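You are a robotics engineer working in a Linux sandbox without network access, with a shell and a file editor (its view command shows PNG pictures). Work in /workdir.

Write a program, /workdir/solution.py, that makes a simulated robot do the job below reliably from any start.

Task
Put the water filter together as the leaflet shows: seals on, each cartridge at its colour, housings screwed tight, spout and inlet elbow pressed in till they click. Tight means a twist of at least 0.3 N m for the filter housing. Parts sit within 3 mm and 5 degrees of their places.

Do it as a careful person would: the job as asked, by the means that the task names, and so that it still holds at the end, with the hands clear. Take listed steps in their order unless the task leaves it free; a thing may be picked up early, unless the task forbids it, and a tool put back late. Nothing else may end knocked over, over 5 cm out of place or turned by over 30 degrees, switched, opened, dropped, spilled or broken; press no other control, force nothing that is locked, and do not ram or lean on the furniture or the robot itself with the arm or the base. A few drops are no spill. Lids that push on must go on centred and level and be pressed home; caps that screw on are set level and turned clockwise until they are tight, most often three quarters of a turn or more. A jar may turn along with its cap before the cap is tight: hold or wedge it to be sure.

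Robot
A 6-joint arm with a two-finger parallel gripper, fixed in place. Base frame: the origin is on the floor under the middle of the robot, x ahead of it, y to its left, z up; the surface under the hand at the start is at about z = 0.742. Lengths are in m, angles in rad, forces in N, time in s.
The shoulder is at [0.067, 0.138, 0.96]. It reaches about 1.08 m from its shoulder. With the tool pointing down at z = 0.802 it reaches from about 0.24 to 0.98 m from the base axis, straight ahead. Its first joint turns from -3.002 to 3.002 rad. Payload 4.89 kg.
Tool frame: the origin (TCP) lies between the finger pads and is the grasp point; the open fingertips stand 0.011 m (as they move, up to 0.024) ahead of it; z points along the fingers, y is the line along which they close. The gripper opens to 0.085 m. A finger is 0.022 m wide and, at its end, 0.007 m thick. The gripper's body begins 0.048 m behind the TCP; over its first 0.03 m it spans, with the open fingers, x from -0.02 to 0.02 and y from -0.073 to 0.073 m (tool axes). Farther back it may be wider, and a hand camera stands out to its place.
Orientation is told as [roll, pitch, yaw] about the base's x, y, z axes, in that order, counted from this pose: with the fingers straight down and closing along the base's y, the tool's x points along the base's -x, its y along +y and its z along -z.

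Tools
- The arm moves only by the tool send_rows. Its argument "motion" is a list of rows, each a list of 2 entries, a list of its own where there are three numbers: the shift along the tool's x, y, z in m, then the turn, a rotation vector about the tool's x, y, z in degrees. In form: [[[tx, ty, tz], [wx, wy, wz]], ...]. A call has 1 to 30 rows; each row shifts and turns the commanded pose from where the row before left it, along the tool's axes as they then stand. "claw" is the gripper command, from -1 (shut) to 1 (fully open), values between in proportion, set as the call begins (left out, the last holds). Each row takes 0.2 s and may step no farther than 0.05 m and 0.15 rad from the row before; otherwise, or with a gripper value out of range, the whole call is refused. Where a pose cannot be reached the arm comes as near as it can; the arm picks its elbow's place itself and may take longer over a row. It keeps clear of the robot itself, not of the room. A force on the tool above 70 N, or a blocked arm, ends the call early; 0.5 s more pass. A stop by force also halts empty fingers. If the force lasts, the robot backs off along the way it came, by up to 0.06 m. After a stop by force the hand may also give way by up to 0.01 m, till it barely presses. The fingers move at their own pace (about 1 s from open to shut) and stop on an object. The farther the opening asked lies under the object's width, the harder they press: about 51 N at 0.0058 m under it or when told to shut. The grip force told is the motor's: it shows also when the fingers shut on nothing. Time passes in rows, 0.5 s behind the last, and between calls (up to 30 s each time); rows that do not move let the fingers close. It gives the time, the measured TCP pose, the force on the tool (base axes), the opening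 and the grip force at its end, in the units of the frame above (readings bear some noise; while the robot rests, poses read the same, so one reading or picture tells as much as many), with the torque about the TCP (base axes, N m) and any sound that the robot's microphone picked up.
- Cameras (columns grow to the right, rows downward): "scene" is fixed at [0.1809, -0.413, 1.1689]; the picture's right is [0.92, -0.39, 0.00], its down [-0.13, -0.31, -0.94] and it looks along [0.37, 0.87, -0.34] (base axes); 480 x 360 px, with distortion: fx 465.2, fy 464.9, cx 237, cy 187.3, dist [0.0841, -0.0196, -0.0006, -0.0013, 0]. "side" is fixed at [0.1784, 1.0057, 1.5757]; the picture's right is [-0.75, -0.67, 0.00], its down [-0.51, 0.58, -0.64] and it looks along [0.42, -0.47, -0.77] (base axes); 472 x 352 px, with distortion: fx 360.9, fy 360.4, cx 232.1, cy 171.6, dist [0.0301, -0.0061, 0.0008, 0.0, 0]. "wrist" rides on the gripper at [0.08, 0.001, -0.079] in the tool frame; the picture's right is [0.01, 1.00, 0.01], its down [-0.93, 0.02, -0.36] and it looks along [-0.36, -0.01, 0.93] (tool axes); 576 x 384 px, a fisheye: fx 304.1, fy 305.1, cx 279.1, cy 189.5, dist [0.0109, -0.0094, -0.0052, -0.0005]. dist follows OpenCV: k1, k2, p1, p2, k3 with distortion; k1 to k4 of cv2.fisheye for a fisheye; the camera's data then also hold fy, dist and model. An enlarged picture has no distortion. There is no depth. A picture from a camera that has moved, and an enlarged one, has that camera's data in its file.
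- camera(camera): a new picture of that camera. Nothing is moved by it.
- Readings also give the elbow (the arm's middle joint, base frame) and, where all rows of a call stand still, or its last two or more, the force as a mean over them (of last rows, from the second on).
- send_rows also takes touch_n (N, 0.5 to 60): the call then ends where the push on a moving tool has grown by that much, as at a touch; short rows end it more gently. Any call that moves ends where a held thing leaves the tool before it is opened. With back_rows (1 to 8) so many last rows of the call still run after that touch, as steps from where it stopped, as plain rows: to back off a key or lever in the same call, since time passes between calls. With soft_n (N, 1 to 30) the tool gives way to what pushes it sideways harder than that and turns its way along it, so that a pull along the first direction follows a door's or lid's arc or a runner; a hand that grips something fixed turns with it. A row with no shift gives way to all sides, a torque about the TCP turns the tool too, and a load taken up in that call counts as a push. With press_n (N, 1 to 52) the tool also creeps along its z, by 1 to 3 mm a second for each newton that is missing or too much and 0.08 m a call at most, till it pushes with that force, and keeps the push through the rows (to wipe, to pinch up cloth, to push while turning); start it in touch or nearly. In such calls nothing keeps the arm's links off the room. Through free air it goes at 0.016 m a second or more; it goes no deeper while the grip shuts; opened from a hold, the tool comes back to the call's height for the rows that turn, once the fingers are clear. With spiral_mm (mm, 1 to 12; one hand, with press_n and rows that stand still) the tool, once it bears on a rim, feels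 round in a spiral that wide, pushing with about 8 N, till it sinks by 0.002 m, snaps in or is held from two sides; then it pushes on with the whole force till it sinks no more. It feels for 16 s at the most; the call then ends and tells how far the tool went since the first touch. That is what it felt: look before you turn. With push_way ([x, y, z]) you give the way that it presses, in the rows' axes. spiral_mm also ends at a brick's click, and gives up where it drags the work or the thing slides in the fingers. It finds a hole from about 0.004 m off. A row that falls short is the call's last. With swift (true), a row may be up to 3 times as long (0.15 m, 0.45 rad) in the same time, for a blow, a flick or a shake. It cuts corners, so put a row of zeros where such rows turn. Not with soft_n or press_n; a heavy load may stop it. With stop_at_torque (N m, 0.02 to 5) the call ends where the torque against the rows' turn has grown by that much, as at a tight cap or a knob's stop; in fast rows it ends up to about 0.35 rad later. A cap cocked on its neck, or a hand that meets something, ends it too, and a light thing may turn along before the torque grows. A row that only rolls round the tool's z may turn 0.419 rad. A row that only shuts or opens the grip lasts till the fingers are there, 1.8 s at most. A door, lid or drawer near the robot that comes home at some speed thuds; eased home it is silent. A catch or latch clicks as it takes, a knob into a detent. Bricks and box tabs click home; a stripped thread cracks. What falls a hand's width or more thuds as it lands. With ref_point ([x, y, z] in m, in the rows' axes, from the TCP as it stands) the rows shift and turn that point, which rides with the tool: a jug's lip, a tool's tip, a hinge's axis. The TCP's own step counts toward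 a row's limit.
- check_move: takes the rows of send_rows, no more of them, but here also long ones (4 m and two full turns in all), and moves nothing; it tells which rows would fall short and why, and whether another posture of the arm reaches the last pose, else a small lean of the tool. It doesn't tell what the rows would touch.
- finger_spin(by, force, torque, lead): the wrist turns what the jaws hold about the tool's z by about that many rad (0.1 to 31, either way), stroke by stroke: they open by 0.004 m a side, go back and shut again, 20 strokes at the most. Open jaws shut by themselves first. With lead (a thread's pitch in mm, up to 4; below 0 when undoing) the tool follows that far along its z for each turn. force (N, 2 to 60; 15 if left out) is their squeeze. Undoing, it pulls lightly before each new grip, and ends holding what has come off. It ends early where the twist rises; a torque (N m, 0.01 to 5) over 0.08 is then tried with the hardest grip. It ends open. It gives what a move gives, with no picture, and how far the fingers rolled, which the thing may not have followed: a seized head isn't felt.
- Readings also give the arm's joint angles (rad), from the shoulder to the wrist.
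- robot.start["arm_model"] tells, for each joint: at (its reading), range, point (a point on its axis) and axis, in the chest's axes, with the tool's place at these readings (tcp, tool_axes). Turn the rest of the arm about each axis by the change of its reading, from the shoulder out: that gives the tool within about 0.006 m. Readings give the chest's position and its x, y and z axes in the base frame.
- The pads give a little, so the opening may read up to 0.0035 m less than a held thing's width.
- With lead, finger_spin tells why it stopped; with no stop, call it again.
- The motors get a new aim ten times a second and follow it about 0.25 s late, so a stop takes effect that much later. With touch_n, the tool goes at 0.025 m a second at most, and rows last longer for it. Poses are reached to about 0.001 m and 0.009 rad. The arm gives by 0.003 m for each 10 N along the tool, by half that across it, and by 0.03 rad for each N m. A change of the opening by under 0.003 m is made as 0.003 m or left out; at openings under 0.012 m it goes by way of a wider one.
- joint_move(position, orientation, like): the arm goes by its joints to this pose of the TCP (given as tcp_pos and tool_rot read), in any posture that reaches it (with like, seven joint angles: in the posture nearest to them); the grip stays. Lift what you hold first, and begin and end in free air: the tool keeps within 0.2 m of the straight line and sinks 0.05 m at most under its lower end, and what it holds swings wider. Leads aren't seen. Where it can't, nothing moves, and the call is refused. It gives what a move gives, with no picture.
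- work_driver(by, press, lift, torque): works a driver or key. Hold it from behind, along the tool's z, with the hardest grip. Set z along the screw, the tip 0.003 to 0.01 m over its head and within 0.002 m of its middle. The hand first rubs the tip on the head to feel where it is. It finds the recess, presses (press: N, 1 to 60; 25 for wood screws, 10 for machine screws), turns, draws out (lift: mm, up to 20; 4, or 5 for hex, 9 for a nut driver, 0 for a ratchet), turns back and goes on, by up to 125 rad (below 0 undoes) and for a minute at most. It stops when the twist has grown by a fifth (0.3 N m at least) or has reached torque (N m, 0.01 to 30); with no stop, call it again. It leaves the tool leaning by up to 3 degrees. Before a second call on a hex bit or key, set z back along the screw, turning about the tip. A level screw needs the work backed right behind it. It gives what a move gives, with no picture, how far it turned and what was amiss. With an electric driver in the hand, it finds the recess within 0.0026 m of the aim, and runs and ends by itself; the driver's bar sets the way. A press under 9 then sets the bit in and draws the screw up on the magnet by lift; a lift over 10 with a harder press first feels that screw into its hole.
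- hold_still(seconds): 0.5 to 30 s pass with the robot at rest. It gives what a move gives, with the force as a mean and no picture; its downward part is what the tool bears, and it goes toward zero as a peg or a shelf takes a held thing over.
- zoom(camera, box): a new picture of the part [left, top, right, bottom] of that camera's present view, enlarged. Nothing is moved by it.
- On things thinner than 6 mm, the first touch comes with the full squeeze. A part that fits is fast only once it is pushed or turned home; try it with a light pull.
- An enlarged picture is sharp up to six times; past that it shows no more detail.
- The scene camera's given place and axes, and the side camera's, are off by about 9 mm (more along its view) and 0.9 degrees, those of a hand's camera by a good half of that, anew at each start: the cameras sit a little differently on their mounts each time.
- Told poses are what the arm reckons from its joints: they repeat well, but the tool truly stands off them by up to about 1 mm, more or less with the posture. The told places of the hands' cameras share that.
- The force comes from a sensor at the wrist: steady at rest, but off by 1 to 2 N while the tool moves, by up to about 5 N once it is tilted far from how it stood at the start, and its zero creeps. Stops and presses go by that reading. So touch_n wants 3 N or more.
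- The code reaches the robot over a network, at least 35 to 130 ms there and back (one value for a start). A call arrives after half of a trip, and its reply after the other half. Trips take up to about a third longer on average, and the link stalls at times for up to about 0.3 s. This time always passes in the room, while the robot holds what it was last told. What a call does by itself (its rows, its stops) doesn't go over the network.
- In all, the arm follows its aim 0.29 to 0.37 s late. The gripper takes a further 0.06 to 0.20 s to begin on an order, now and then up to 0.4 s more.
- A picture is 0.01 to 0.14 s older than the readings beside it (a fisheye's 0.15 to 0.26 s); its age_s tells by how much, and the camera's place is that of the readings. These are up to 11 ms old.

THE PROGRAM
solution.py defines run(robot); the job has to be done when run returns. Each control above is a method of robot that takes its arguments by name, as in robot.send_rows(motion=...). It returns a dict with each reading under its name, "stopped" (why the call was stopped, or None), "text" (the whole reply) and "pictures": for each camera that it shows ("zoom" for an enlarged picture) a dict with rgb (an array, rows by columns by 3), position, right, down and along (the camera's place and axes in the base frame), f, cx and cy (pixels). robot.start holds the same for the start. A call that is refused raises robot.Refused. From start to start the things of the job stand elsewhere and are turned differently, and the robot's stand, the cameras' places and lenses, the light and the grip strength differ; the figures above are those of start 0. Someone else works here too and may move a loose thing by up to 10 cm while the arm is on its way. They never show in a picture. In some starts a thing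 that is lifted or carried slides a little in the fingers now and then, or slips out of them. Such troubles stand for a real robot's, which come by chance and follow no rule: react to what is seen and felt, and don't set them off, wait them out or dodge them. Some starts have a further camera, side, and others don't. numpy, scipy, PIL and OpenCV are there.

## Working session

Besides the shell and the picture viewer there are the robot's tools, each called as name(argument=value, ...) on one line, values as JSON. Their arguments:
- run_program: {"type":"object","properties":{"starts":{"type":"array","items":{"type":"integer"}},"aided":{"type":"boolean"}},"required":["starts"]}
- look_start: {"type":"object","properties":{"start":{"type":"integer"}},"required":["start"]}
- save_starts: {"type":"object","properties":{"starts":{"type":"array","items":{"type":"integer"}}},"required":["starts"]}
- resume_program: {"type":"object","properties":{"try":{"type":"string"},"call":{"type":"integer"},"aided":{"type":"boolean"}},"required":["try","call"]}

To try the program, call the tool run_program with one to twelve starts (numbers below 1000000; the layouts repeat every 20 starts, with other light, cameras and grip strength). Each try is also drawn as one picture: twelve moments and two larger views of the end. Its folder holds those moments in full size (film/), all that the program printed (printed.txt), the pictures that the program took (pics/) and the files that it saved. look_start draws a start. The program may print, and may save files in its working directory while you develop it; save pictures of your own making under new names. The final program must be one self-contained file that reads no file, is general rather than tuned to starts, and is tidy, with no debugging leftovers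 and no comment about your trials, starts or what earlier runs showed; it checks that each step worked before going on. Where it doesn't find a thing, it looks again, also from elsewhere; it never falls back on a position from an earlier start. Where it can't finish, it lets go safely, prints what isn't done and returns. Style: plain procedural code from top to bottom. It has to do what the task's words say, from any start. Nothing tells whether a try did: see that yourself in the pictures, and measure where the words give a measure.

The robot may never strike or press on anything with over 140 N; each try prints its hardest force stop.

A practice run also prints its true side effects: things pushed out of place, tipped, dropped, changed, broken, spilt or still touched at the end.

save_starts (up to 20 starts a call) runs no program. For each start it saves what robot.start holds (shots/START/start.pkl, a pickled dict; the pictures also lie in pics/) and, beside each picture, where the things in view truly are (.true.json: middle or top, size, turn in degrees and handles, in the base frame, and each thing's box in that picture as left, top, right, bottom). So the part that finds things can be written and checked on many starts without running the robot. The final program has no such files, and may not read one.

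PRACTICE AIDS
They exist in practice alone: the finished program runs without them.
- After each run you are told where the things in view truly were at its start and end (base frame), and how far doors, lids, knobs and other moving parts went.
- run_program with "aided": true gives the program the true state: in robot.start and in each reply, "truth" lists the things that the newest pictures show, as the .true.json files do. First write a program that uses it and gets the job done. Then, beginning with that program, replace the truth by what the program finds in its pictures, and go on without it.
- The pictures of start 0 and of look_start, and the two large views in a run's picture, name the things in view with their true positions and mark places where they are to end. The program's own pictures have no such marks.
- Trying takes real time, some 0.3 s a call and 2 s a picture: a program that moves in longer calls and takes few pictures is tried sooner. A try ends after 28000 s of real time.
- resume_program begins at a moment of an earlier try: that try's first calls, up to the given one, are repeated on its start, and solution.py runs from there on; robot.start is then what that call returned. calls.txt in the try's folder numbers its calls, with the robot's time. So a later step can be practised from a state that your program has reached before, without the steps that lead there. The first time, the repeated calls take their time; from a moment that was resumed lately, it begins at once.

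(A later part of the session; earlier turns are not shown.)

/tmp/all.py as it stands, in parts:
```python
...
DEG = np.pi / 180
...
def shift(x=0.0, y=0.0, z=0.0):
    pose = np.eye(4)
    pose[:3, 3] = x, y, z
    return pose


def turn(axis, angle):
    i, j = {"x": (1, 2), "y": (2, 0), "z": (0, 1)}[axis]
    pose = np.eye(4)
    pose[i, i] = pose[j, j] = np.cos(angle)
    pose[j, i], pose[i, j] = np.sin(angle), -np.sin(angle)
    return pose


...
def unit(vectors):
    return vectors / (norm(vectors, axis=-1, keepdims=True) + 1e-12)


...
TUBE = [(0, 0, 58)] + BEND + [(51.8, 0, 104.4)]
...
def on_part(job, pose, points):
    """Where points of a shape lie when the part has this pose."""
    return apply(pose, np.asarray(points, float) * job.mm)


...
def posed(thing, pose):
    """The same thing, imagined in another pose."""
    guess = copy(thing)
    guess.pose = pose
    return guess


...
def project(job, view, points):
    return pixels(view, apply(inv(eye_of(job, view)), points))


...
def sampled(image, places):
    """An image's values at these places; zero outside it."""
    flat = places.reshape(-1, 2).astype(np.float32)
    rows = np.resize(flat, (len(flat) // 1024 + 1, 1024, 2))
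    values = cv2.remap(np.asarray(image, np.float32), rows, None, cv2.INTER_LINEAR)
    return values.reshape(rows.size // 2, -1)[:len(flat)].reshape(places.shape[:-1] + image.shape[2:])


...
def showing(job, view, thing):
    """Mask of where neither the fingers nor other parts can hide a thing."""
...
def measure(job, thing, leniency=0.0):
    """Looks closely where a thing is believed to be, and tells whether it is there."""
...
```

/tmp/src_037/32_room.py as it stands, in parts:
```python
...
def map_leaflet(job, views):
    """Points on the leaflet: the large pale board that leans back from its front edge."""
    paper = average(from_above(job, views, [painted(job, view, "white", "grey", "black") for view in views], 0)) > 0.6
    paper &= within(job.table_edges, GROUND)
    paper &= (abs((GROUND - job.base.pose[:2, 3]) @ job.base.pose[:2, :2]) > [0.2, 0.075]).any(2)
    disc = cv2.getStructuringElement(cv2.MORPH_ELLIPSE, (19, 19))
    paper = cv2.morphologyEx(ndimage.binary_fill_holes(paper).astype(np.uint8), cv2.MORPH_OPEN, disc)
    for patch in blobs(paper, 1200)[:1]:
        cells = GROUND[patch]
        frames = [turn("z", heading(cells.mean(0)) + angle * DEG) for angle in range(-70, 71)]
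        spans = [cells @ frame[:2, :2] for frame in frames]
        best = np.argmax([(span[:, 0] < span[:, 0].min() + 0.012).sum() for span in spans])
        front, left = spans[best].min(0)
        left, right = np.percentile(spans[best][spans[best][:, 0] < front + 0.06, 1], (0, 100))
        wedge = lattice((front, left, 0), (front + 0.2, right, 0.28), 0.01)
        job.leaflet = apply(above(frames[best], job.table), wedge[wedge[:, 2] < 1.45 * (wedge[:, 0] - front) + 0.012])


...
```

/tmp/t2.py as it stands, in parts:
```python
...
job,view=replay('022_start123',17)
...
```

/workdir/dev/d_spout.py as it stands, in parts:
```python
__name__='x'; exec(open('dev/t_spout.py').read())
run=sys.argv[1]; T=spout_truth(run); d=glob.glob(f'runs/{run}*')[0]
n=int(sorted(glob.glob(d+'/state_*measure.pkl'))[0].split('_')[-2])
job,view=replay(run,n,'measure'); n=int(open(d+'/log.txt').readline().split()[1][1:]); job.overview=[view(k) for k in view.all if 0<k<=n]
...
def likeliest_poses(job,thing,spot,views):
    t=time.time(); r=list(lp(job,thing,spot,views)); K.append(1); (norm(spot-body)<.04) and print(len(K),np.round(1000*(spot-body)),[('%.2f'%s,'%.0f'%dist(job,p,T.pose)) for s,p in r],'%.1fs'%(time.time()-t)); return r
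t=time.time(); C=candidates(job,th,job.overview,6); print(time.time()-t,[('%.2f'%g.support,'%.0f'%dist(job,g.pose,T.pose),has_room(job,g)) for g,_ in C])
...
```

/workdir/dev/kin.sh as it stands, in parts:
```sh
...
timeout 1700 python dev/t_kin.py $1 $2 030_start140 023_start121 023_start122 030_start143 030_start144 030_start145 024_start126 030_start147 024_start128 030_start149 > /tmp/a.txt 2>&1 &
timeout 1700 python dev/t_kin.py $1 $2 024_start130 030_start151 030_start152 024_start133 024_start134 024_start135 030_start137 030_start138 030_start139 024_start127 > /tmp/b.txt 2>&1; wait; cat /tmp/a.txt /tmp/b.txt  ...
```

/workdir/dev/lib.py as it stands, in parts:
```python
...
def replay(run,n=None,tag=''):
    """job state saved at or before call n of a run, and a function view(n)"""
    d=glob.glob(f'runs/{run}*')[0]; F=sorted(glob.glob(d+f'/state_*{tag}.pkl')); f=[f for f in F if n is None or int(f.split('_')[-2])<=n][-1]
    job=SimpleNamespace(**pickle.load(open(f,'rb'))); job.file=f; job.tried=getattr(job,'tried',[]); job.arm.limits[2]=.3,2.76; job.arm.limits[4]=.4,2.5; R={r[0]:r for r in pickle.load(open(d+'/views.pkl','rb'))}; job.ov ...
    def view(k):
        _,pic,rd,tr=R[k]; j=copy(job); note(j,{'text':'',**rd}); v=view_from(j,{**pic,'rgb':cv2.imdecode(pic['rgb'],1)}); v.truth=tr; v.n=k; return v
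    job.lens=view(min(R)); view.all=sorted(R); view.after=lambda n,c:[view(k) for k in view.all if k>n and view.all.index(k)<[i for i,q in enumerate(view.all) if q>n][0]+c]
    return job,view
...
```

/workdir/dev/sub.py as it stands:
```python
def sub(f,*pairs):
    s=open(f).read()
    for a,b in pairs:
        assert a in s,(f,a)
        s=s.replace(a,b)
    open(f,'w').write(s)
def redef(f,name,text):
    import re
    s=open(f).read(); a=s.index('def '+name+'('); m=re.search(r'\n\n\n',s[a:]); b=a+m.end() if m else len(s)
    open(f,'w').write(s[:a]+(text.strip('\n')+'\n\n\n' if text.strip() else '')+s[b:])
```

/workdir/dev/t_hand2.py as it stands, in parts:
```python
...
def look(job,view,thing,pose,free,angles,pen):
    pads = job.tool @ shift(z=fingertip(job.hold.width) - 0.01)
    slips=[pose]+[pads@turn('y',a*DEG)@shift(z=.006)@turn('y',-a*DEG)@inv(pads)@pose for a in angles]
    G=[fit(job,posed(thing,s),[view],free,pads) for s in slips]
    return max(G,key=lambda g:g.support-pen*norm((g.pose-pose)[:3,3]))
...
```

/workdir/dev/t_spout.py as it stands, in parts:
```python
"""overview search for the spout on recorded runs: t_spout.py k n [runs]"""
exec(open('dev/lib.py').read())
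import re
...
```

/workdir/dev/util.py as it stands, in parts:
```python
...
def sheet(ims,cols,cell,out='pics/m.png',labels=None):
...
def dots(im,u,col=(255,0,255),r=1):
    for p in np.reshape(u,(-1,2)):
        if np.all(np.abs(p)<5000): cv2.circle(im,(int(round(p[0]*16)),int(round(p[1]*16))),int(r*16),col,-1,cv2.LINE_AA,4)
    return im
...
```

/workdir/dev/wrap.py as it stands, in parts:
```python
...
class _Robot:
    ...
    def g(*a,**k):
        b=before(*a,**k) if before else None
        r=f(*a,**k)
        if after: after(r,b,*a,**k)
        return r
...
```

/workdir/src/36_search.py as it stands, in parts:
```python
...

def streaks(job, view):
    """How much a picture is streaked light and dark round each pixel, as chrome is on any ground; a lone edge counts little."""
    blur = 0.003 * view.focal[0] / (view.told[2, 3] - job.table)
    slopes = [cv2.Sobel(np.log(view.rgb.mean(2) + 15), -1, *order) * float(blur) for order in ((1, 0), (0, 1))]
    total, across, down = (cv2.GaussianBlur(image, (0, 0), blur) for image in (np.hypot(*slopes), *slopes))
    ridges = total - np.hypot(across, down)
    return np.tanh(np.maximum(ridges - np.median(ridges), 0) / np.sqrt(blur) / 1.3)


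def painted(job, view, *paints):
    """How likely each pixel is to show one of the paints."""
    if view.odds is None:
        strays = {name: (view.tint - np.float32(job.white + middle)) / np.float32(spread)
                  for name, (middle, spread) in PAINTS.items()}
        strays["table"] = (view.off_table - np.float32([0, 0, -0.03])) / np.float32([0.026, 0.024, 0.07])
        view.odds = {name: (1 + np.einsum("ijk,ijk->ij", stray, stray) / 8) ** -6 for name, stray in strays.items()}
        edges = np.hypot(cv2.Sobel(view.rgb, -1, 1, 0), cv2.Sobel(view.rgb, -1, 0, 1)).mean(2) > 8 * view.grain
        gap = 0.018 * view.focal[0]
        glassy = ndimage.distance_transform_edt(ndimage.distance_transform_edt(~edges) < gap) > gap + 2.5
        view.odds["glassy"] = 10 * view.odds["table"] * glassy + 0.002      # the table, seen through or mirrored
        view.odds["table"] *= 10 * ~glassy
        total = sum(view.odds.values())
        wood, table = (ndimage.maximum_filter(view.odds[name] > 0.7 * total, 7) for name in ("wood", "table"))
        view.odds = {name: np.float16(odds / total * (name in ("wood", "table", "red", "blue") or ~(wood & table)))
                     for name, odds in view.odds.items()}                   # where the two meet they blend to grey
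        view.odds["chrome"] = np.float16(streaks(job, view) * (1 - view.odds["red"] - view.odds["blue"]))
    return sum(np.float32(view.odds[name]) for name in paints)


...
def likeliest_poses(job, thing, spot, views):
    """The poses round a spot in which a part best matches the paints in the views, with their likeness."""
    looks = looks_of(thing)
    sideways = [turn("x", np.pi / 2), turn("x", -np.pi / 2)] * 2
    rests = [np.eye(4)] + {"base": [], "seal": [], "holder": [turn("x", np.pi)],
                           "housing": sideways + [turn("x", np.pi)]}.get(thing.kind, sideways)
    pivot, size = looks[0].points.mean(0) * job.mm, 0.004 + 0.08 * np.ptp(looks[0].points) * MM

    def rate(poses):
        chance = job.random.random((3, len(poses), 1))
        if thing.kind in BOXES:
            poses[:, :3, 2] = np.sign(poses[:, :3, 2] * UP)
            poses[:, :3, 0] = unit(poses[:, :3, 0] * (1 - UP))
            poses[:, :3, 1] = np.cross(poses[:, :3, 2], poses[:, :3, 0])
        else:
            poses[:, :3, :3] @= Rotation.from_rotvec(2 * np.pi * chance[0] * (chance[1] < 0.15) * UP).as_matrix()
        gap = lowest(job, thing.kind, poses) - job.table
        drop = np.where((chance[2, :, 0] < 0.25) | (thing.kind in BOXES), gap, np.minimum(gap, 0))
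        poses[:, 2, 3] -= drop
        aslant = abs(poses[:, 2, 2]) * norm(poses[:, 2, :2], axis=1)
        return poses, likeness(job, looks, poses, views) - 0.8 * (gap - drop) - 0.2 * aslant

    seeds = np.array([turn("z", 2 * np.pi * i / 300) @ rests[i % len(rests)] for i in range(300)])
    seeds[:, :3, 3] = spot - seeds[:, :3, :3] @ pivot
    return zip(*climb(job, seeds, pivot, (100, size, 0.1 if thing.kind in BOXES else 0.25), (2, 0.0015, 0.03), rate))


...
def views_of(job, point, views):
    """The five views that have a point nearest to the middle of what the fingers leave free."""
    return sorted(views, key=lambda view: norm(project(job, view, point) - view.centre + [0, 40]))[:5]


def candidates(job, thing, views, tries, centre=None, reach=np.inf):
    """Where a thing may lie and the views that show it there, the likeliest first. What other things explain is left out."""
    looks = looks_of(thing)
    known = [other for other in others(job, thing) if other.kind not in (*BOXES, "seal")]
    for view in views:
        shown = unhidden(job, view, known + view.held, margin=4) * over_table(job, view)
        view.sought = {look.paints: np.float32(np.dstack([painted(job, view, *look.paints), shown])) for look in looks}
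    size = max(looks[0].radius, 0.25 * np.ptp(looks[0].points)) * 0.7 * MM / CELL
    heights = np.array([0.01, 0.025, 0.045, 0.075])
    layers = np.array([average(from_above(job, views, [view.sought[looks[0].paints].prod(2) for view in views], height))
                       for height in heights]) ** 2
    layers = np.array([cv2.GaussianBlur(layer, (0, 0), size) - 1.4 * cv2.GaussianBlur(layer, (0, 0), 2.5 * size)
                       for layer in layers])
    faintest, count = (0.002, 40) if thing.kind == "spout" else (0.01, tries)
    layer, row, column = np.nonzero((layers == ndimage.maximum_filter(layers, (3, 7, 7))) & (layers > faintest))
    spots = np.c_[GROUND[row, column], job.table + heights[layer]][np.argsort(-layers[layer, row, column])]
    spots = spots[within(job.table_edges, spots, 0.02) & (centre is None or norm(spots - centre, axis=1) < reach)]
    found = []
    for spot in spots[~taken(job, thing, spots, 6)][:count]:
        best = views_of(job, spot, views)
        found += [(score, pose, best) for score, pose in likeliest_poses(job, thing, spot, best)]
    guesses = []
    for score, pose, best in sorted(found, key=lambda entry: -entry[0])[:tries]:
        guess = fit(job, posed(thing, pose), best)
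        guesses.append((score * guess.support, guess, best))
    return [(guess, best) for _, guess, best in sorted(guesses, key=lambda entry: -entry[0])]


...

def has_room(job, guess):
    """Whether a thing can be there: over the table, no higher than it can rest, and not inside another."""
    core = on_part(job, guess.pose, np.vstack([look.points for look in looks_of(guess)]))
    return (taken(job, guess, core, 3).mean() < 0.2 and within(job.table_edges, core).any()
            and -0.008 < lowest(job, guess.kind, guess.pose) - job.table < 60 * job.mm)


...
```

View /workdir/pics/m.png

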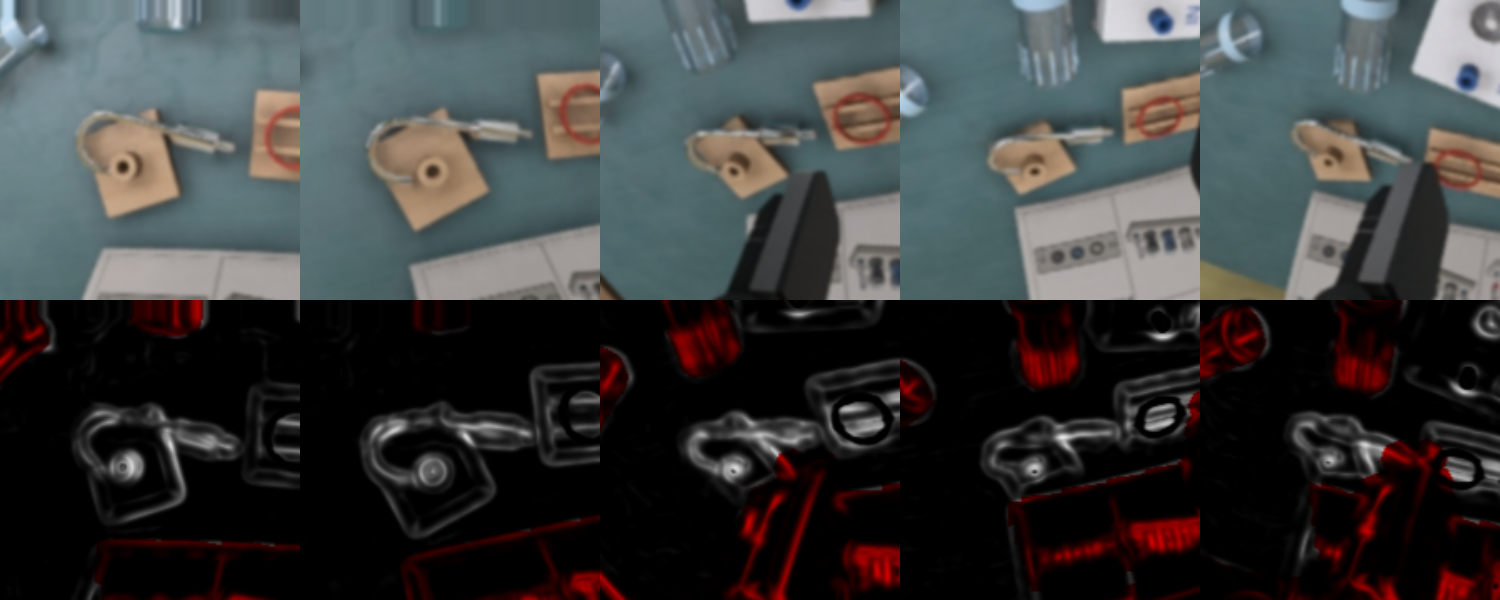

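```bash
cd /workdir && cat > /tmp/e.py <<'E'
exec(open('dev/sub.py').read())
f='src/36_search.py'
s=open(f).read(); a=s.index('def streaks'); b=s.index('def painted')
open(f,'w').write(s[:a]+'''def gleam(job, view, colourless):
    """How much each pixel looks like chrome: narrow and colourless, or streaked light and dark. A lone edge is no streak."""
    blur = float(0.003 * view.focal[0] / (view.told[2, 3] - job.table))
    slopes = [cv2.Sobel(np.log(view.rgb.mean(2) + 15), -1, *order) for order in ((1, 0), (0, 1))]
    total, across, down = (cv2.GaussianBlur(image, (0, 0), blur) for image in (np.hypot(*slopes), *slopes))
    streaks = (total - np.hypot(across, down)) * np.sqrt(blur)
    narrow = cv2.morphologyEx(colourless, cv2.MORPH_TOPHAT, np.ones((int(9 * blur),) * 2, np.uint8))
    return 0.5 * narrow + 0.6 * np.tanh(np.maximum(streaks - np.median(streaks), 0))


'''+s[b:])
sub(f,('''        view.odds["chrome"] = np.float16(streaks(job, view) * (1 - view.odds["red"] - view.odds["blue"]))
''','''        chrome = gleam(job, view, painted(job, view, "glassy", "grey", "white", "black"))
        view.odds["chrome"] = np.float16(chrome * (1 - painted(job, view, "red", "blue")))
'''),
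('''    for score, pose, best in sorted(found, key=lambda entry: -entry[0])[:tries]:
''','''    found = (entry for entry in sorted(found, key=lambda entry: -entry[0]) if has_room(job, posed(thing, entry[1]), 0.35))
    for score, pose, best in islice(found, tries):
'''),
('''def has_room(job, guess):''','''def has_room(job, guess, overlap=0.2):'''),
('''.mean() < 0.2 and within''','''.mean() < overlap and within'''))
E
python /tmp/e.py; (python dev/t_spout.py 0 2 > /tmp/a.txt 2>&1 & python dev/t_spout.py 1 2 > /tmp/b.txt 2>&1; wait); sort /tmp/a.txt /tmp/b.txt | sed 's/_start/:/; s/tilt //' | cut -c1-80 | paste - - -
```

```text
023:120 98 0.84/3 17s	023:121 1 0.70/5 21s	023:122 87 0.77/2 19s
023:123 86 0.73/3 20s	023:124 100 0.77/2 20s	023:125 97 0.84/4 20s
024:126 83 0.68/10 21s	024:127 100 0.84/2 19s	024:128 94 0.74/3 20s
024:129 91 0.75/3 20s	024:130 93 0.94/3 15s	024:131 85 0.80/7 18s
024:132 93 0.80/1 19s	024:133 93 0.81/3 17s	024:134 91 0.80/2 19s
024:135 100 0.79/3 19s	025:126 83 0.68/3 22s	025:129 90 0.76/3 19s
025:130 93 0.93/2 14s	025:135 99 0.80/5 19s	030:137 85 0.84/2 19s
030:138 93 0.78/1 20s	030:139 25 0.41/569 0.46/542 33s	030:140 98 0.78/1 17s
030:143 83 0.82/3 20s	030:144 102 0.85/3 19s	030:145 97 0.80/3 19s
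030:147 100 0.85/2 20s	030:149 90 0.76/2 20s	030:151 86 0.74/4 18s
030:152 93 0.83/1 21s	034:200  0.74/-1 [0.567 0.07  0.76 ] 17s	034:201 22 0.72/52 0.58/506 0.72/52 31s
034:202 86 0.79/3 19s	034:203 83 0.75/2 22s	034:204 100 0.85/2 19s
034:205 98 0.87/3 19s	034:206 83 0.36/206 0.65/193 0.21/126 31s	034:207 99 0.86/3 20s
034:208 94 0.72/3 19s	037:210 93 0.43/258 0.28/226 72s	037:212 94 0.80/3 18s
037:214 90 0.81/3 18s	037:216 90 0.83/2 19s	037:218  0.83/-1 [ 0.905 -0.296  0.758] 19s
```

```bash
cd /workdir && tail -n 3 /tmp/a.txt /tmp/b.txt | cut -c1-150; grep -n "spout" runs/037_start210/log.txt | cut -c1-150; grep -n "spout" runs/030_start139/log.txt | cut -c1-150 | head -5; for r in 034_start206 037_start210; do echo $r; python dev/d_spout.py $r | sed 's/np.//g; s/, dtype=float32//g; s/array//g'; done; free -m
```

```text
==> /tmp/a.txt <==
034_start203 tilt 83 0.75/2 22s
034_start205 tilt 98 0.87/3 19s
034_start207 tilt 99 0.86/3 20s

==> /tmp/b.txt <==
037_start214 tilt 90 0.81/3 18s
037_start216 tilt 90 0.83/2 19s
037_start218  0.83/-1 [ 0.905 -0.296  0.758] 19s
12: 260 c151 measure spout False 0.64 (378.6 -48.9 746.4) t8 moved 0.0 
13: 297 c163 measure spout True 0.81 (528.1 111.1 762.2) t93 moved 2.5 
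128:1471 c884 == spout real 2440
129:1483 c896 measure spout True 0.77 (527.9 111.0 760.2) t92 moved 2.0 
130:1483 c897 take spout w 21 cost 0.0 tilt 45 awk 1.3
5: 171 c106 measure spout True 0.61 (353.1 26.4 738.9) t25 moved 26.4 err[-520.9  258.    65.9]
98:1120 c702 measure spout False 0.61 (353.1 26.4 738.9) t25 moved 0.0 err[-520.9  258.    65.9]
100:1183 c744 measure spout True 0.62 (900.7 -162.3 738.2) t84 moved 1.3 err[ 0.8  0.9 -3.8]
137:1598 c956 == spout real 4438
138:1613 c968 measure spout True 0.67 (901.9 -163.1 737.9) t85 moved 1.5 err[ 1.1  0.9 -1.5]
034_start206
2 [ -3. -27.  -1.] [('0.09', '133'), ('0.09', '133')] 0.1s
7 [ 1. 25. -1.] [('0.10', '168'), ('0.10', '168')] 0.1s
8.649369239807129 [('0.34', '208', True_), ('0.33', '208', True_), ('0.33', '114', True_), ('0.27', '299', True_), ('0.32', '115', True_), ('0.25', '299', True_)]
true [0.13606751] [([0.06]), ([0.16]), ([0.14]), ([0.16]), ([0.18])] 0.7223910840932117 True [False]
037_start210
1 [-14.  -9.  -1.] [('0.12', '172'), ('0.12', '171')] 0.1s
8.598644495010376 [('0.55', '238', False_), ('0.54', '200', True_), ('0.54', '182', False_), ('0.49', '279', False_), ('0.33', '224', True_), ('0.30', '224', True_)]
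true [0.09527948] [([0.18]), ([0.36]), ([0.1]), ([-0.]), ([-0.])] 0.8438818565400844 False [False]
               total        used        free      shared  buff/cache   available
Mem:            3983         340        3538          13         326        3642
Swap:              0           0           0
```

View /workdir/pics/m.png

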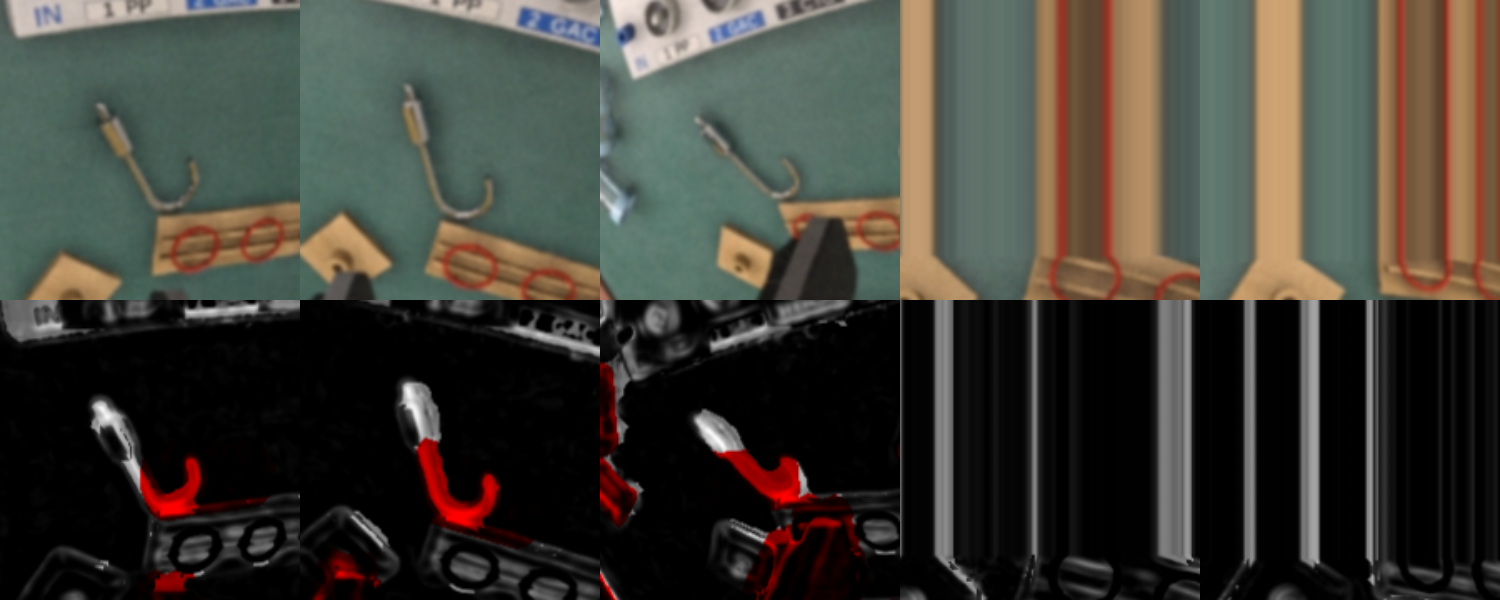

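```bash
cd /workdir && cat > /tmp/e.py <<'E'
exec(open('dev/sub.py').read())
f='src/36_search.py'
sub(f,('''    seeds = np.array([turn("z", 2 * np.pi * i / 300) @ rests[i % len(rests)] for i in range(300)])
    seeds[:, :3, 3] = spot - seeds[:, :3, :3] @ pivot
''','''    anchors = [pivot] + [look.points.mean(0) * job.mm for look in looks[2:] if thing.kind == "spout"]
    seeds = np.array([shift(*spot) @ turn("z", 2 * np.pi * i / 300) @ rests[i % len(rests)] @ shift(*-anchor)
                      for anchor in anchors for i in range(300)])
'''),("(0.002, 40)","(0.002, 30)"))
E
python /tmp/e.py; cat /tmp/a.txt | wc -l; cat /sys/fs/cgroup/memory.events 2>/dev/null; dmesg 2>/dev/null | tail -3; (ulimit -v 3000000; python dev/t_spout.py 0 1 034_start209 037_start211 037_start213 037_start215 037_start217 037_start219 034_start206; echo rc $?)
```

```text
20
034_start209 tilt 91 0.82/1 23s
037_start211 tilt 86 0.69/3 21s
037_start213 tilt 93 0.88/2 17s
037_start215 tilt 100 0.82/4 23s
037_start217 tilt 84 0.83/82 0.83/81 0.83/82 30s
037_start219 tilt 81 0.48/322 0.43/506 0.30/285 38s
034_start206 tilt 83 0.37/276 0.30/109 0.46/251 44s
rc 0
```

```bash
cd /workdir && sed -i 's/^    T=spout_truth(run); d=/    import gc; gc.collect(); T=spout_truth(run); d=/' dev/t_spout.py; sed -i 's/(norm(spot-body)<.04)/(norm(spot-middle_of(job,T))<.09)/' dev/d_spout.py; grep -n "spout" runs/037_start219/log.txt runs/034_start206/log.txt | cut -c20-150; for r in 034_start206 037_start219; do echo $r; python dev/d_spout.py $r | sed 's/np.//g; s/, dtype=float32//g; s/array//g'; cp pics/m.png /tmp/$r.png; done; python -c "
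import cv2,numpy as np
cv2.imwrite('pics/m.png',np.vstack([cv2.imread(f'/tmp/{r}.png') for r in ('034_start206','037_start219')]))"
```

```text
og.txt:5: 205 c122 measure spout False 0.51 (894.1 34.2 734.6) t0 moved 176.8 
og.txt:6: 247 c134 measure spout False 0.49 (786.0 -53.2 741.4) t93 moved 0.0 
og.txt:7: 321 c170 measure spout False 0.44 (806.9 -47.4 743.4) t96 moved 21.5 
og.txt:8: 351 c182 measure spout True 0.71 (903.5 -172.0 737.1) t81 moved 2.0 
og.txt:118:1405 c815 == spout real 2818
og.txt:119:1418 c827 measure spout True 0.68 (905.1 -173.1 736.7) t83 moved 1.9 
og.txt:120:1418 c828 aside spout
og.txt:121:1418 c828 take spout w 8 cost 1.0 tilt 20 awk 4.4
og.txt:123:1502 c855 measure spout True 0.75 (669.2 -130.7 742.6) t94 moved 5.4 
og.txt:124:1502 c855 take spout w 22 cost 0.0 tilt 45 awk 1.3
og.txt:4: 150 c91 measure spout True 0.68 (747.2 130.7 738.2) t83 moved 150.4 
og.txt:136:1483 c926 == spout real 3042
og.txt:137:1498 c938 measure spout True 0.78 (747.6 130.7 738.4) t83 moved 0.5 
og.txt:138:1498 c939 take spout w 21 cost 0.0 tilt 35 awk 1.7
034_start206
1 [ -3. -91.  -1.] [('0.16', '117'), ('0.16', '118')] 0.3s
2 [ -3. -27.  -1.] [('0.13', '137'), ('0.12', '110')] 0.3s
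6 [  33. -103.   -1.] [('0.16', '119'), ('0.13', '118')] 0.3s
7 [ 1. 25. -1.] [('0.11', '135'), ('0.10', '168')] 0.3s
11 [-11. -59.  64.] [('0.15', '128'), ('0.14', '120')] 0.3s
11.131315469741821 [('0.28', '501', True_), ('0.30', '286', True_), ('0.31', '115', True_), ('0.28', '276', True_), ('0.25', '299', True_), ('0.22', '499', False_)]
true [0.13606751] [([0.06]), ([0.16]), ([0.14]), ([0.16]), ([0.18])] 0.7223910840932117 True [False]
037_start219
1 [-30. -12.  -2.] [('0.15', '140'), ('0.10', '143')] 0.3s
6 [ -50. -100.   -2.] [('0.06', '71'), ('0.06', '70')] 0.3s
7 [-54. -40.  13.] [('0.11', '21'), ('0.09', '147')] 0.3s
8 [-70. -60.  13.] [('0.11', '19'), ('0.08', '147')] 0.3s
29 [ 10. -64.  -2.] [('0.08', '108'), ('0.08', '109')] 0.3s
11.473235130310059 [('0.31', '316', True_), ('0.25', '504', True_), ('0.30', '285', True_), ('0.22', '504', True_), ('0.19', '504', True_), ('0.19', '504', True_)]
true [0.10263893] [([-0.]), ([-0.]), ([0.24]), ([0.28]), ([0.15])] 0.7506811989100818 True [False]
```

View /workdir/pics/m.png

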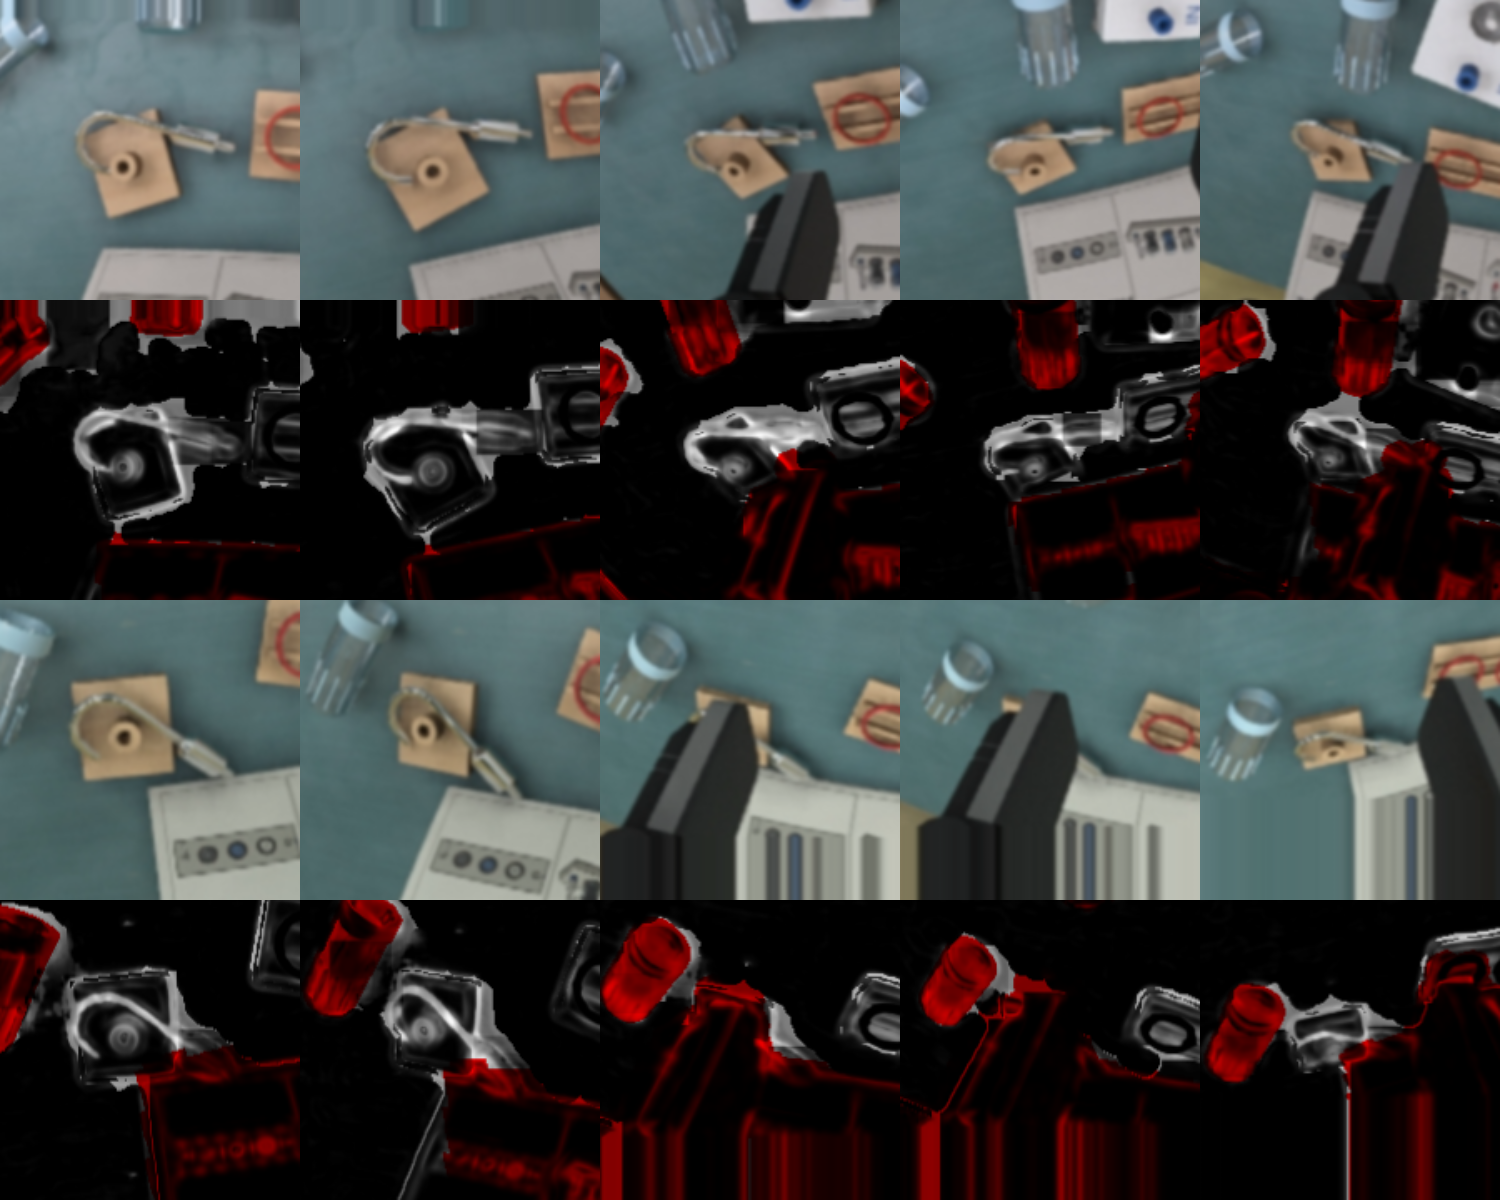

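```bash
cd /workdir && cat > /tmp/e.py <<'E'
exec(open('dev/sub.py').read())
sub('src/32_room.py',('''        best = np.argmax([(span[:, 0] < span[:, 0].min() + 0.012).sum() for span in spans])
        front, left = spans[best].min(0)
''','''        depths = np.arange(0, 1.8, 0.001)
        rises = ndimage.gaussian_filter1d([1.0 * np.histogram(span[:, 0], depths)[0] for span in spans], 4, order=1)
        best, front = rises.max(1).argmax(), depths[rises.max(0).argmax()] - 0.001
'''))
sub('src/36_search.py',('painted(job, view, "glassy", "grey", "white", "black"))','painted(job, view, "grey", "white", "black"))'))
E
python /tmp/e.py; cat > /tmp/t.py <<'E'
exec(open('dev/lib.py').read())
import gc
ims=[];L=[]
for run in ['037_start%d'%s for s in range(210,220)]+['034_start200','034_start201','034_start209','030_start139','030_start138']:
    gc.collect(); d=glob.glob(f'runs/{run}*')[0]; n=int(sorted(glob.glob(d+'/state_*measure.pkl'))[0].split('_')[-2])
    job,view=replay(run,n,'measure'); n=int(open(d+'/log.txt').readline().split()[1][1:]); V=[view(k) for k in view.all if 0<k<=n]
    old=job.leaflet; map_leaflet(job,V); new=job.leaflet
    P=new[new[:,2]<job.table+.001]; c=P[np.argsort(norm(P[:,:2],axis=1))[:60]].mean(0); v=views_of(job,c,V)[0]; im=v.rgb.astype(np.uint8).copy()
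    for Q,col in ((old,(255,0,0)),(new,(0,255,0))):
        Q=Q[Q[:,2]<job.table+.001]; w=Q[-1]-Q[0]; u=unit(Q[1]-Q[0]); w=unit(w-u*(w@u)); dots(im,project(job,v,Q[(Q-Q[0])@w<.002]),col,1.5)
    ims.append(cv2.getRectSubPix(im,(340,340),tuple(project(job,v,c)))); L.append(run[-3:])
sheet(ims,5,340,labels=L)
E
python /tmp/t.py
```

```text
Traceback (most recent call last):
  File "/tmp/t.py", line 10, in <module>
    Q=Q[Q[:,2]<job.table+.001]; w=Q[-1]-Q[0]; u=unit(Q[1]-Q[0]); w=unit(w-u*(w@u)); dots(im,project(job,v,Q[(Q-Q[0])@w<.002]),col,1.5)
                                  ~^^^^
IndexError: index -1 is out of bounds for axis 0 with size 0
```

View /workdir/pics/m.png

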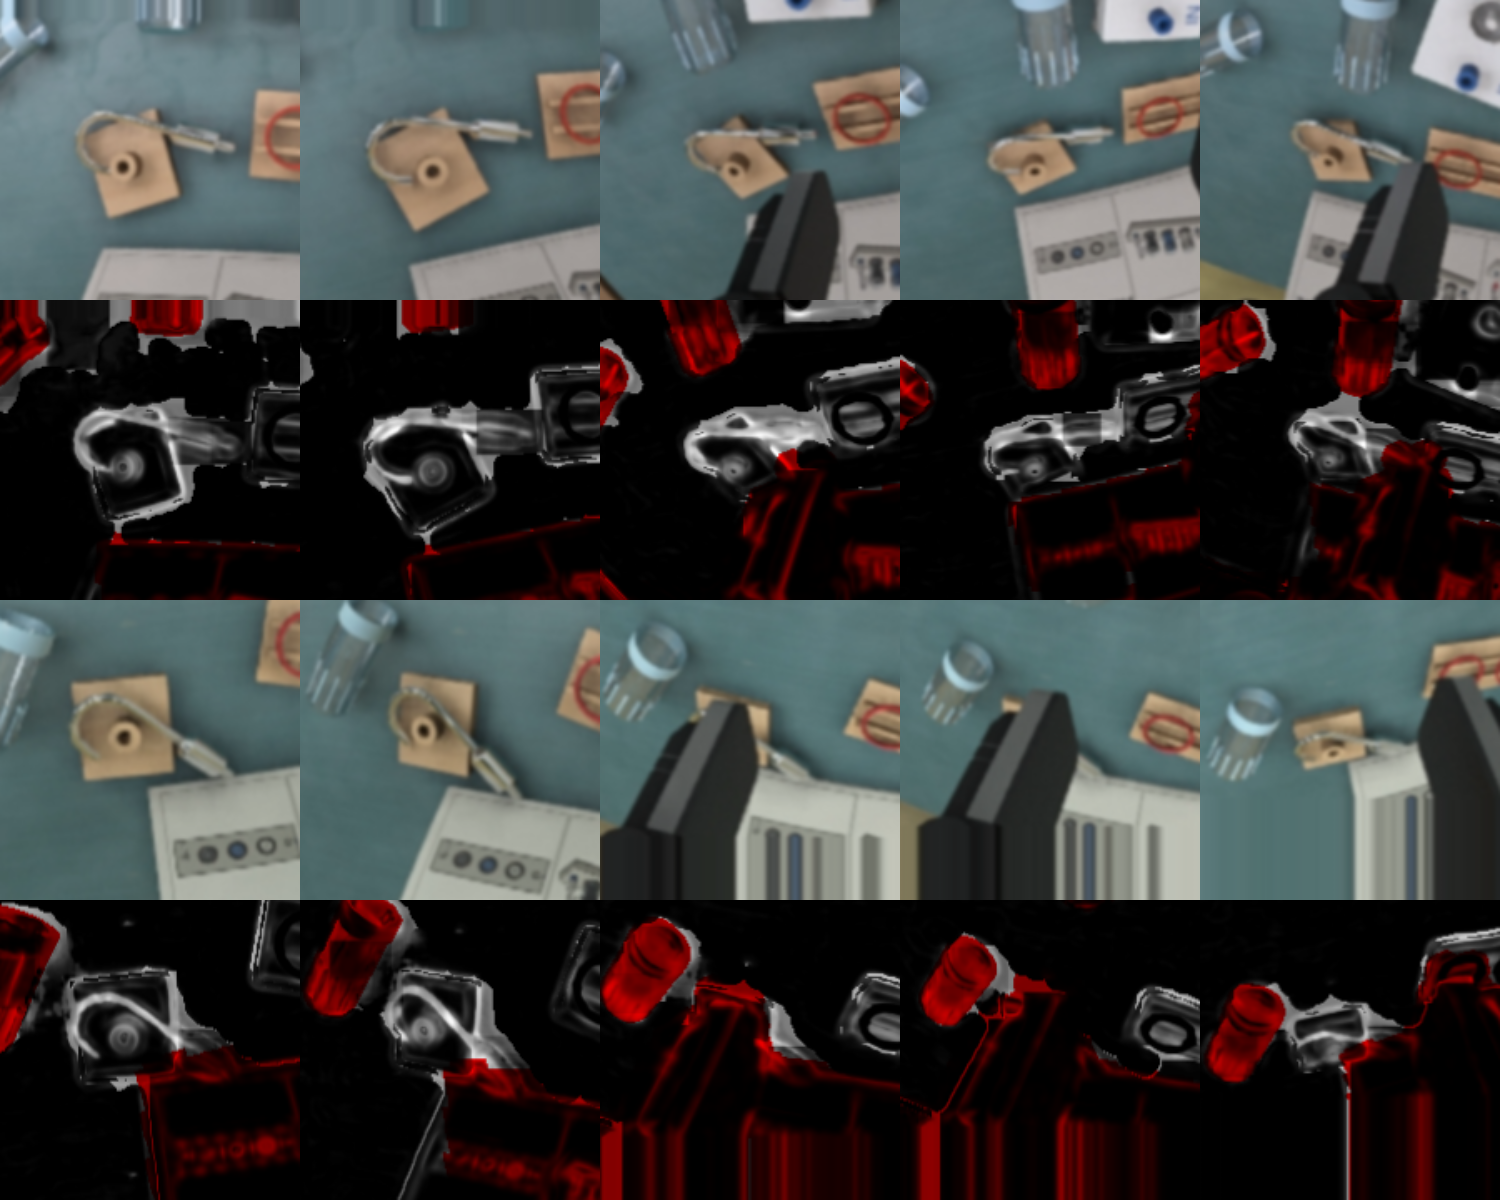

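```bash
cd /workdir && sed -i 's/Q=Q\[Q\[:,2\]<job.table+.001\]/Q=Q[Q[:,2]<Q[:,2].min()+.001]/' /tmp/t.py && python /tmp/t.py && echo ok
```

```text
ok
```

View /workdir/pics/m.png

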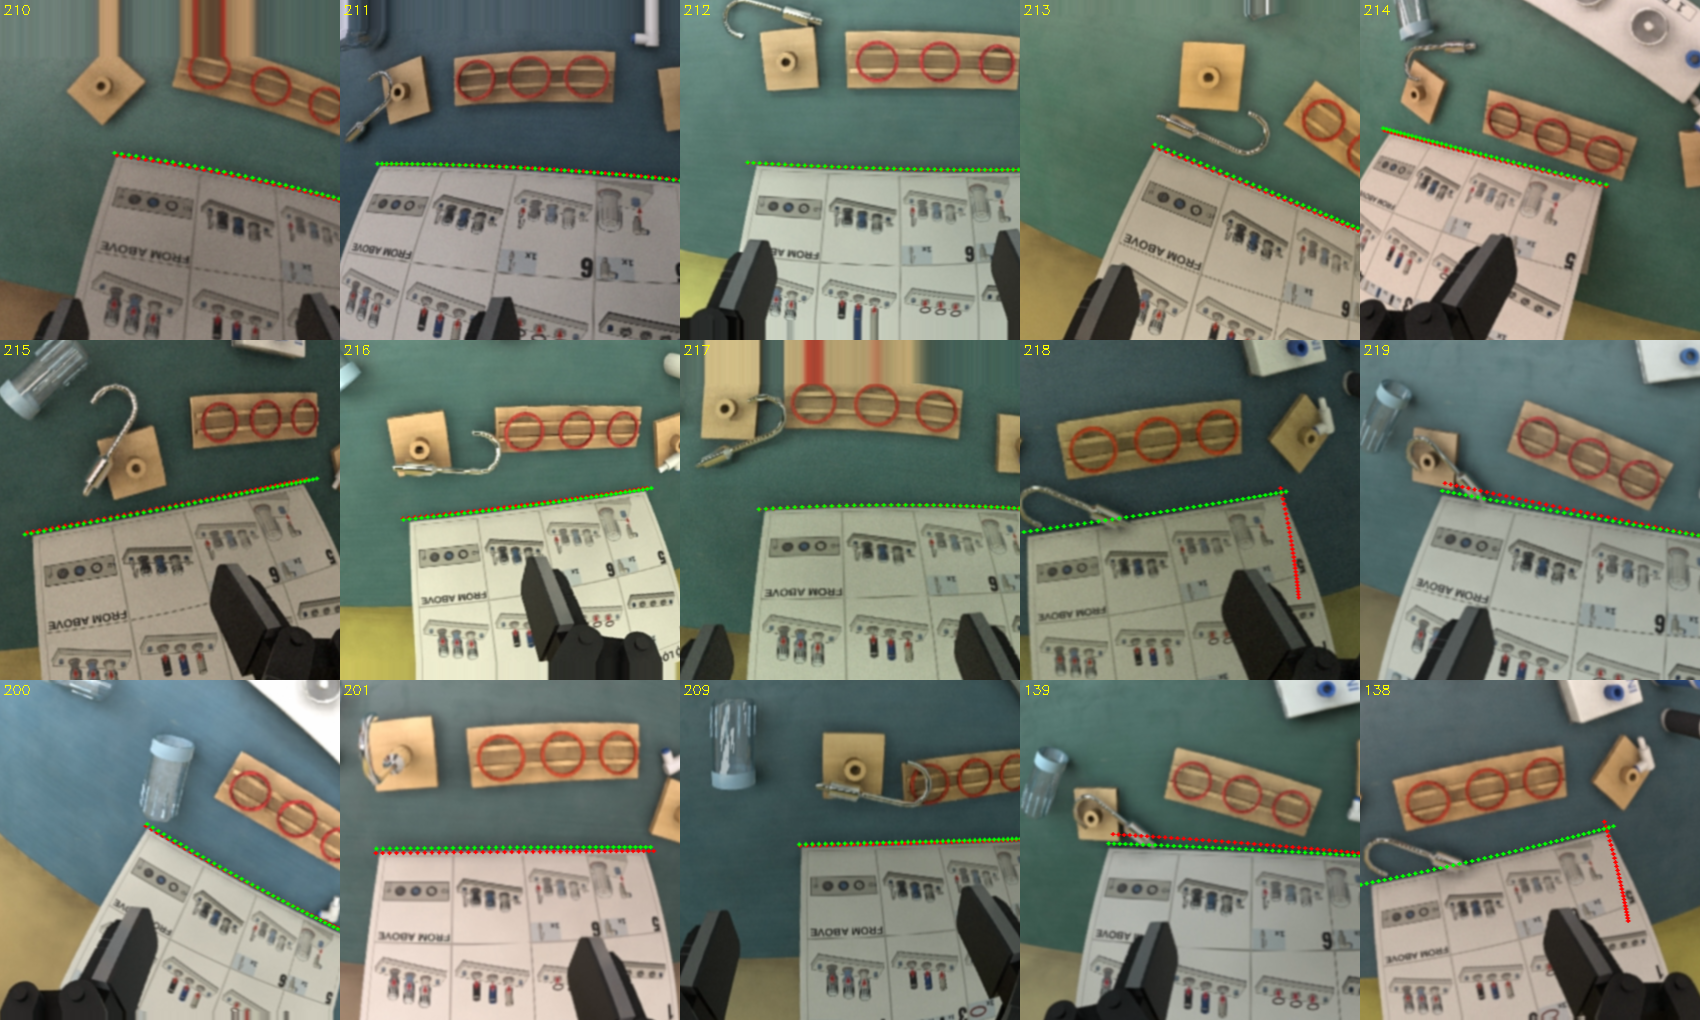

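```bash
cd /workdir && cat > dev/t_close.py <<'E'
__name__='x'; exec(open('dev/t_spout.py').read())
import gc
def events(pat):
    for d in sorted(glob.glob('runs/03[047]_*/views.pkl')+glob.glob('runs/02[45]_*/views.pkl')):
        run=d[5:-10]; cur=None
        for l in open(d[:-9]+'log.txt'):
            m=re.match(r'\s*\d+ c(\d+) +(.*)',l)
            if not m: continue
            if m[2].startswith('=='): cur=m[2].split()[1]
            if re.match(pat,m[2]) and cur=='spout': yield run,int(m[1]),m[2]; break
def after(run,n):
    F=sorted(glob.glob(f'runs/{run}/state_*.pkl')); f=[f for f in F if int(f.split('_')[-2])>=n][0]; return int(f.split('_')[-2]),f.split('_')[-1][:-4]
E
cat > /tmp/t.py <<'E'
exec(open('dev/t_close.py').read())
B=np.array(TUBE[1:],float); B=np.vstack([B[1:-1],(B[1:]+B[:-1])/2])
def share(job,g,V):
    c=[]
    for v in V:
        u=project(job,v,on_part(job,g.pose,B)); c+=list(sampled(painted(job,v,'chrome'),u)[sampled(showing(job,v,g),u)>.99])
    c=np.array(c+[0]); return '%2.0f/%2.0f'%(100*(c>.25).mean(),100*c.mean())
pat,k=(('measure spout True',3),('turn',2))[int(sys.argv[1])]
for run,n,l in events(pat):
    gc.collect(); job,view=replay(run,*after(run,n)); V=[view(q) for q in [q for q in view.all if q<=n][-k:]]; th=job.things[-1]; job.load=None
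    if th.pose is None: continue
    print(run[-3:],'%.2f'%th.support,share(job,th,V),*[share(job,posed(th,th.pose@turn('z',a*DEG)),V) for a in (90,-90)],'|')
E
python /tmp/t.py 0 > /tmp/a.txt 2>&1 & python /tmp/t.py 1 > /tmp/b.txt 2>&1; wait; paste - - - - < /tmp/a.txt; echo; paste - - - - < /tmp/b.txt
```

```text
128 0.83 98/89 45/37 42/35 |	130 0.85 98/89 48/33 52/34 |	131 0.86 98/93 57/39 57/40 |	133 0.83 98/90 28/22 60/52 |
134 0.75 98/86 42/31 48/37 |	126 0.69 92/76 60/40 10/ 9 |	130 0.81 98/89 35/27 40/28 |	135 0.74 98/93 25/21 52/31 |
137 0.81 98/94 72/47 57/39 |	138 0.80 98/89 35/29 35/29 |	139 0.67 98/79 60/48 30/26 |	140 0.76 98/90 28/21 40/28 |
144 0.76 98/96 32/22 57/41 |	149 0.74 98/92 60/43 40/31 |	201 0.77 72/64  5/ 5 12/13 |	202 0.80 98/99 48/36 45/32 |
203 0.79 98/82 30/22 60/47 |	204 0.76 98/95 28/20 48/31 |	205 0.71 98/88 22/21 50/40 |	206 0.78 98/85 35/31 38/31 |
207 0.84 98/95 30/24 48/34 |	208 0.76 98/85 28/21 30/23 |	210 0.77 98/88 26/22 71/49 |	211 0.74 98/91 42/35 48/30 |
212 0.74 98/85 40/31 62/51 |	213 0.79 96/92 67/53 26/18 |	214 0.77 98/89 20/19 40/31 |	215 0.73 98/102 35/23 55/41 |
216 0.81 98/95 35/22 52/41 |	217 0.66 62/49 18/12 95/77 |	219 0.68 95/75 70/47 32/23 |	

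128 0.90 67/57 48/38 22/21 |	133 0.68 89/59 15/12 68/31 |	134 0.80 67/58 44/33 26/20 |	130 0.80 81/64 35/24 15/11 |
135 0.81 70/46 52/25 37/26 |	137 0.86 96/83 41/33 33/23 |	138 0.81 19/18 59/36 22/12 |	139 0.84 19/18 19/18 19/12 |
140 0.93 85/66 54/33 30/20 |	144 0.91 85/76 50/35 44/28 |	149 0.94 67/52 37/22 15/10 |	202 0.76 85/75 26/22 26/21 |
203 0.86 74/61 33/25 19/20 |	204 0.93 89/72 20/19 52/25 |	205 0.90 15/11 93/65 19/10 |	206 0.87 41/32 15/12 37/31 |
207 0.79 85/76 56/35 48/22 |	208 0.82 93/71 41/37 41/26 |	210 0.77 74/69 37/21 56/34 |	211 0.85 11/12 96/71 15/12 |
212 0.81 82/73 41/22 88/48 |	213 0.71 67/52 12/ 6 50/27 |	214 0.87 81/63 56/40 15/16 |	215 0.92 70/57 44/24 41/24 |
216 0.77 96/84 70/54 30/21 |	219 0.90 15/11 41/30 15/ 9 |		
```

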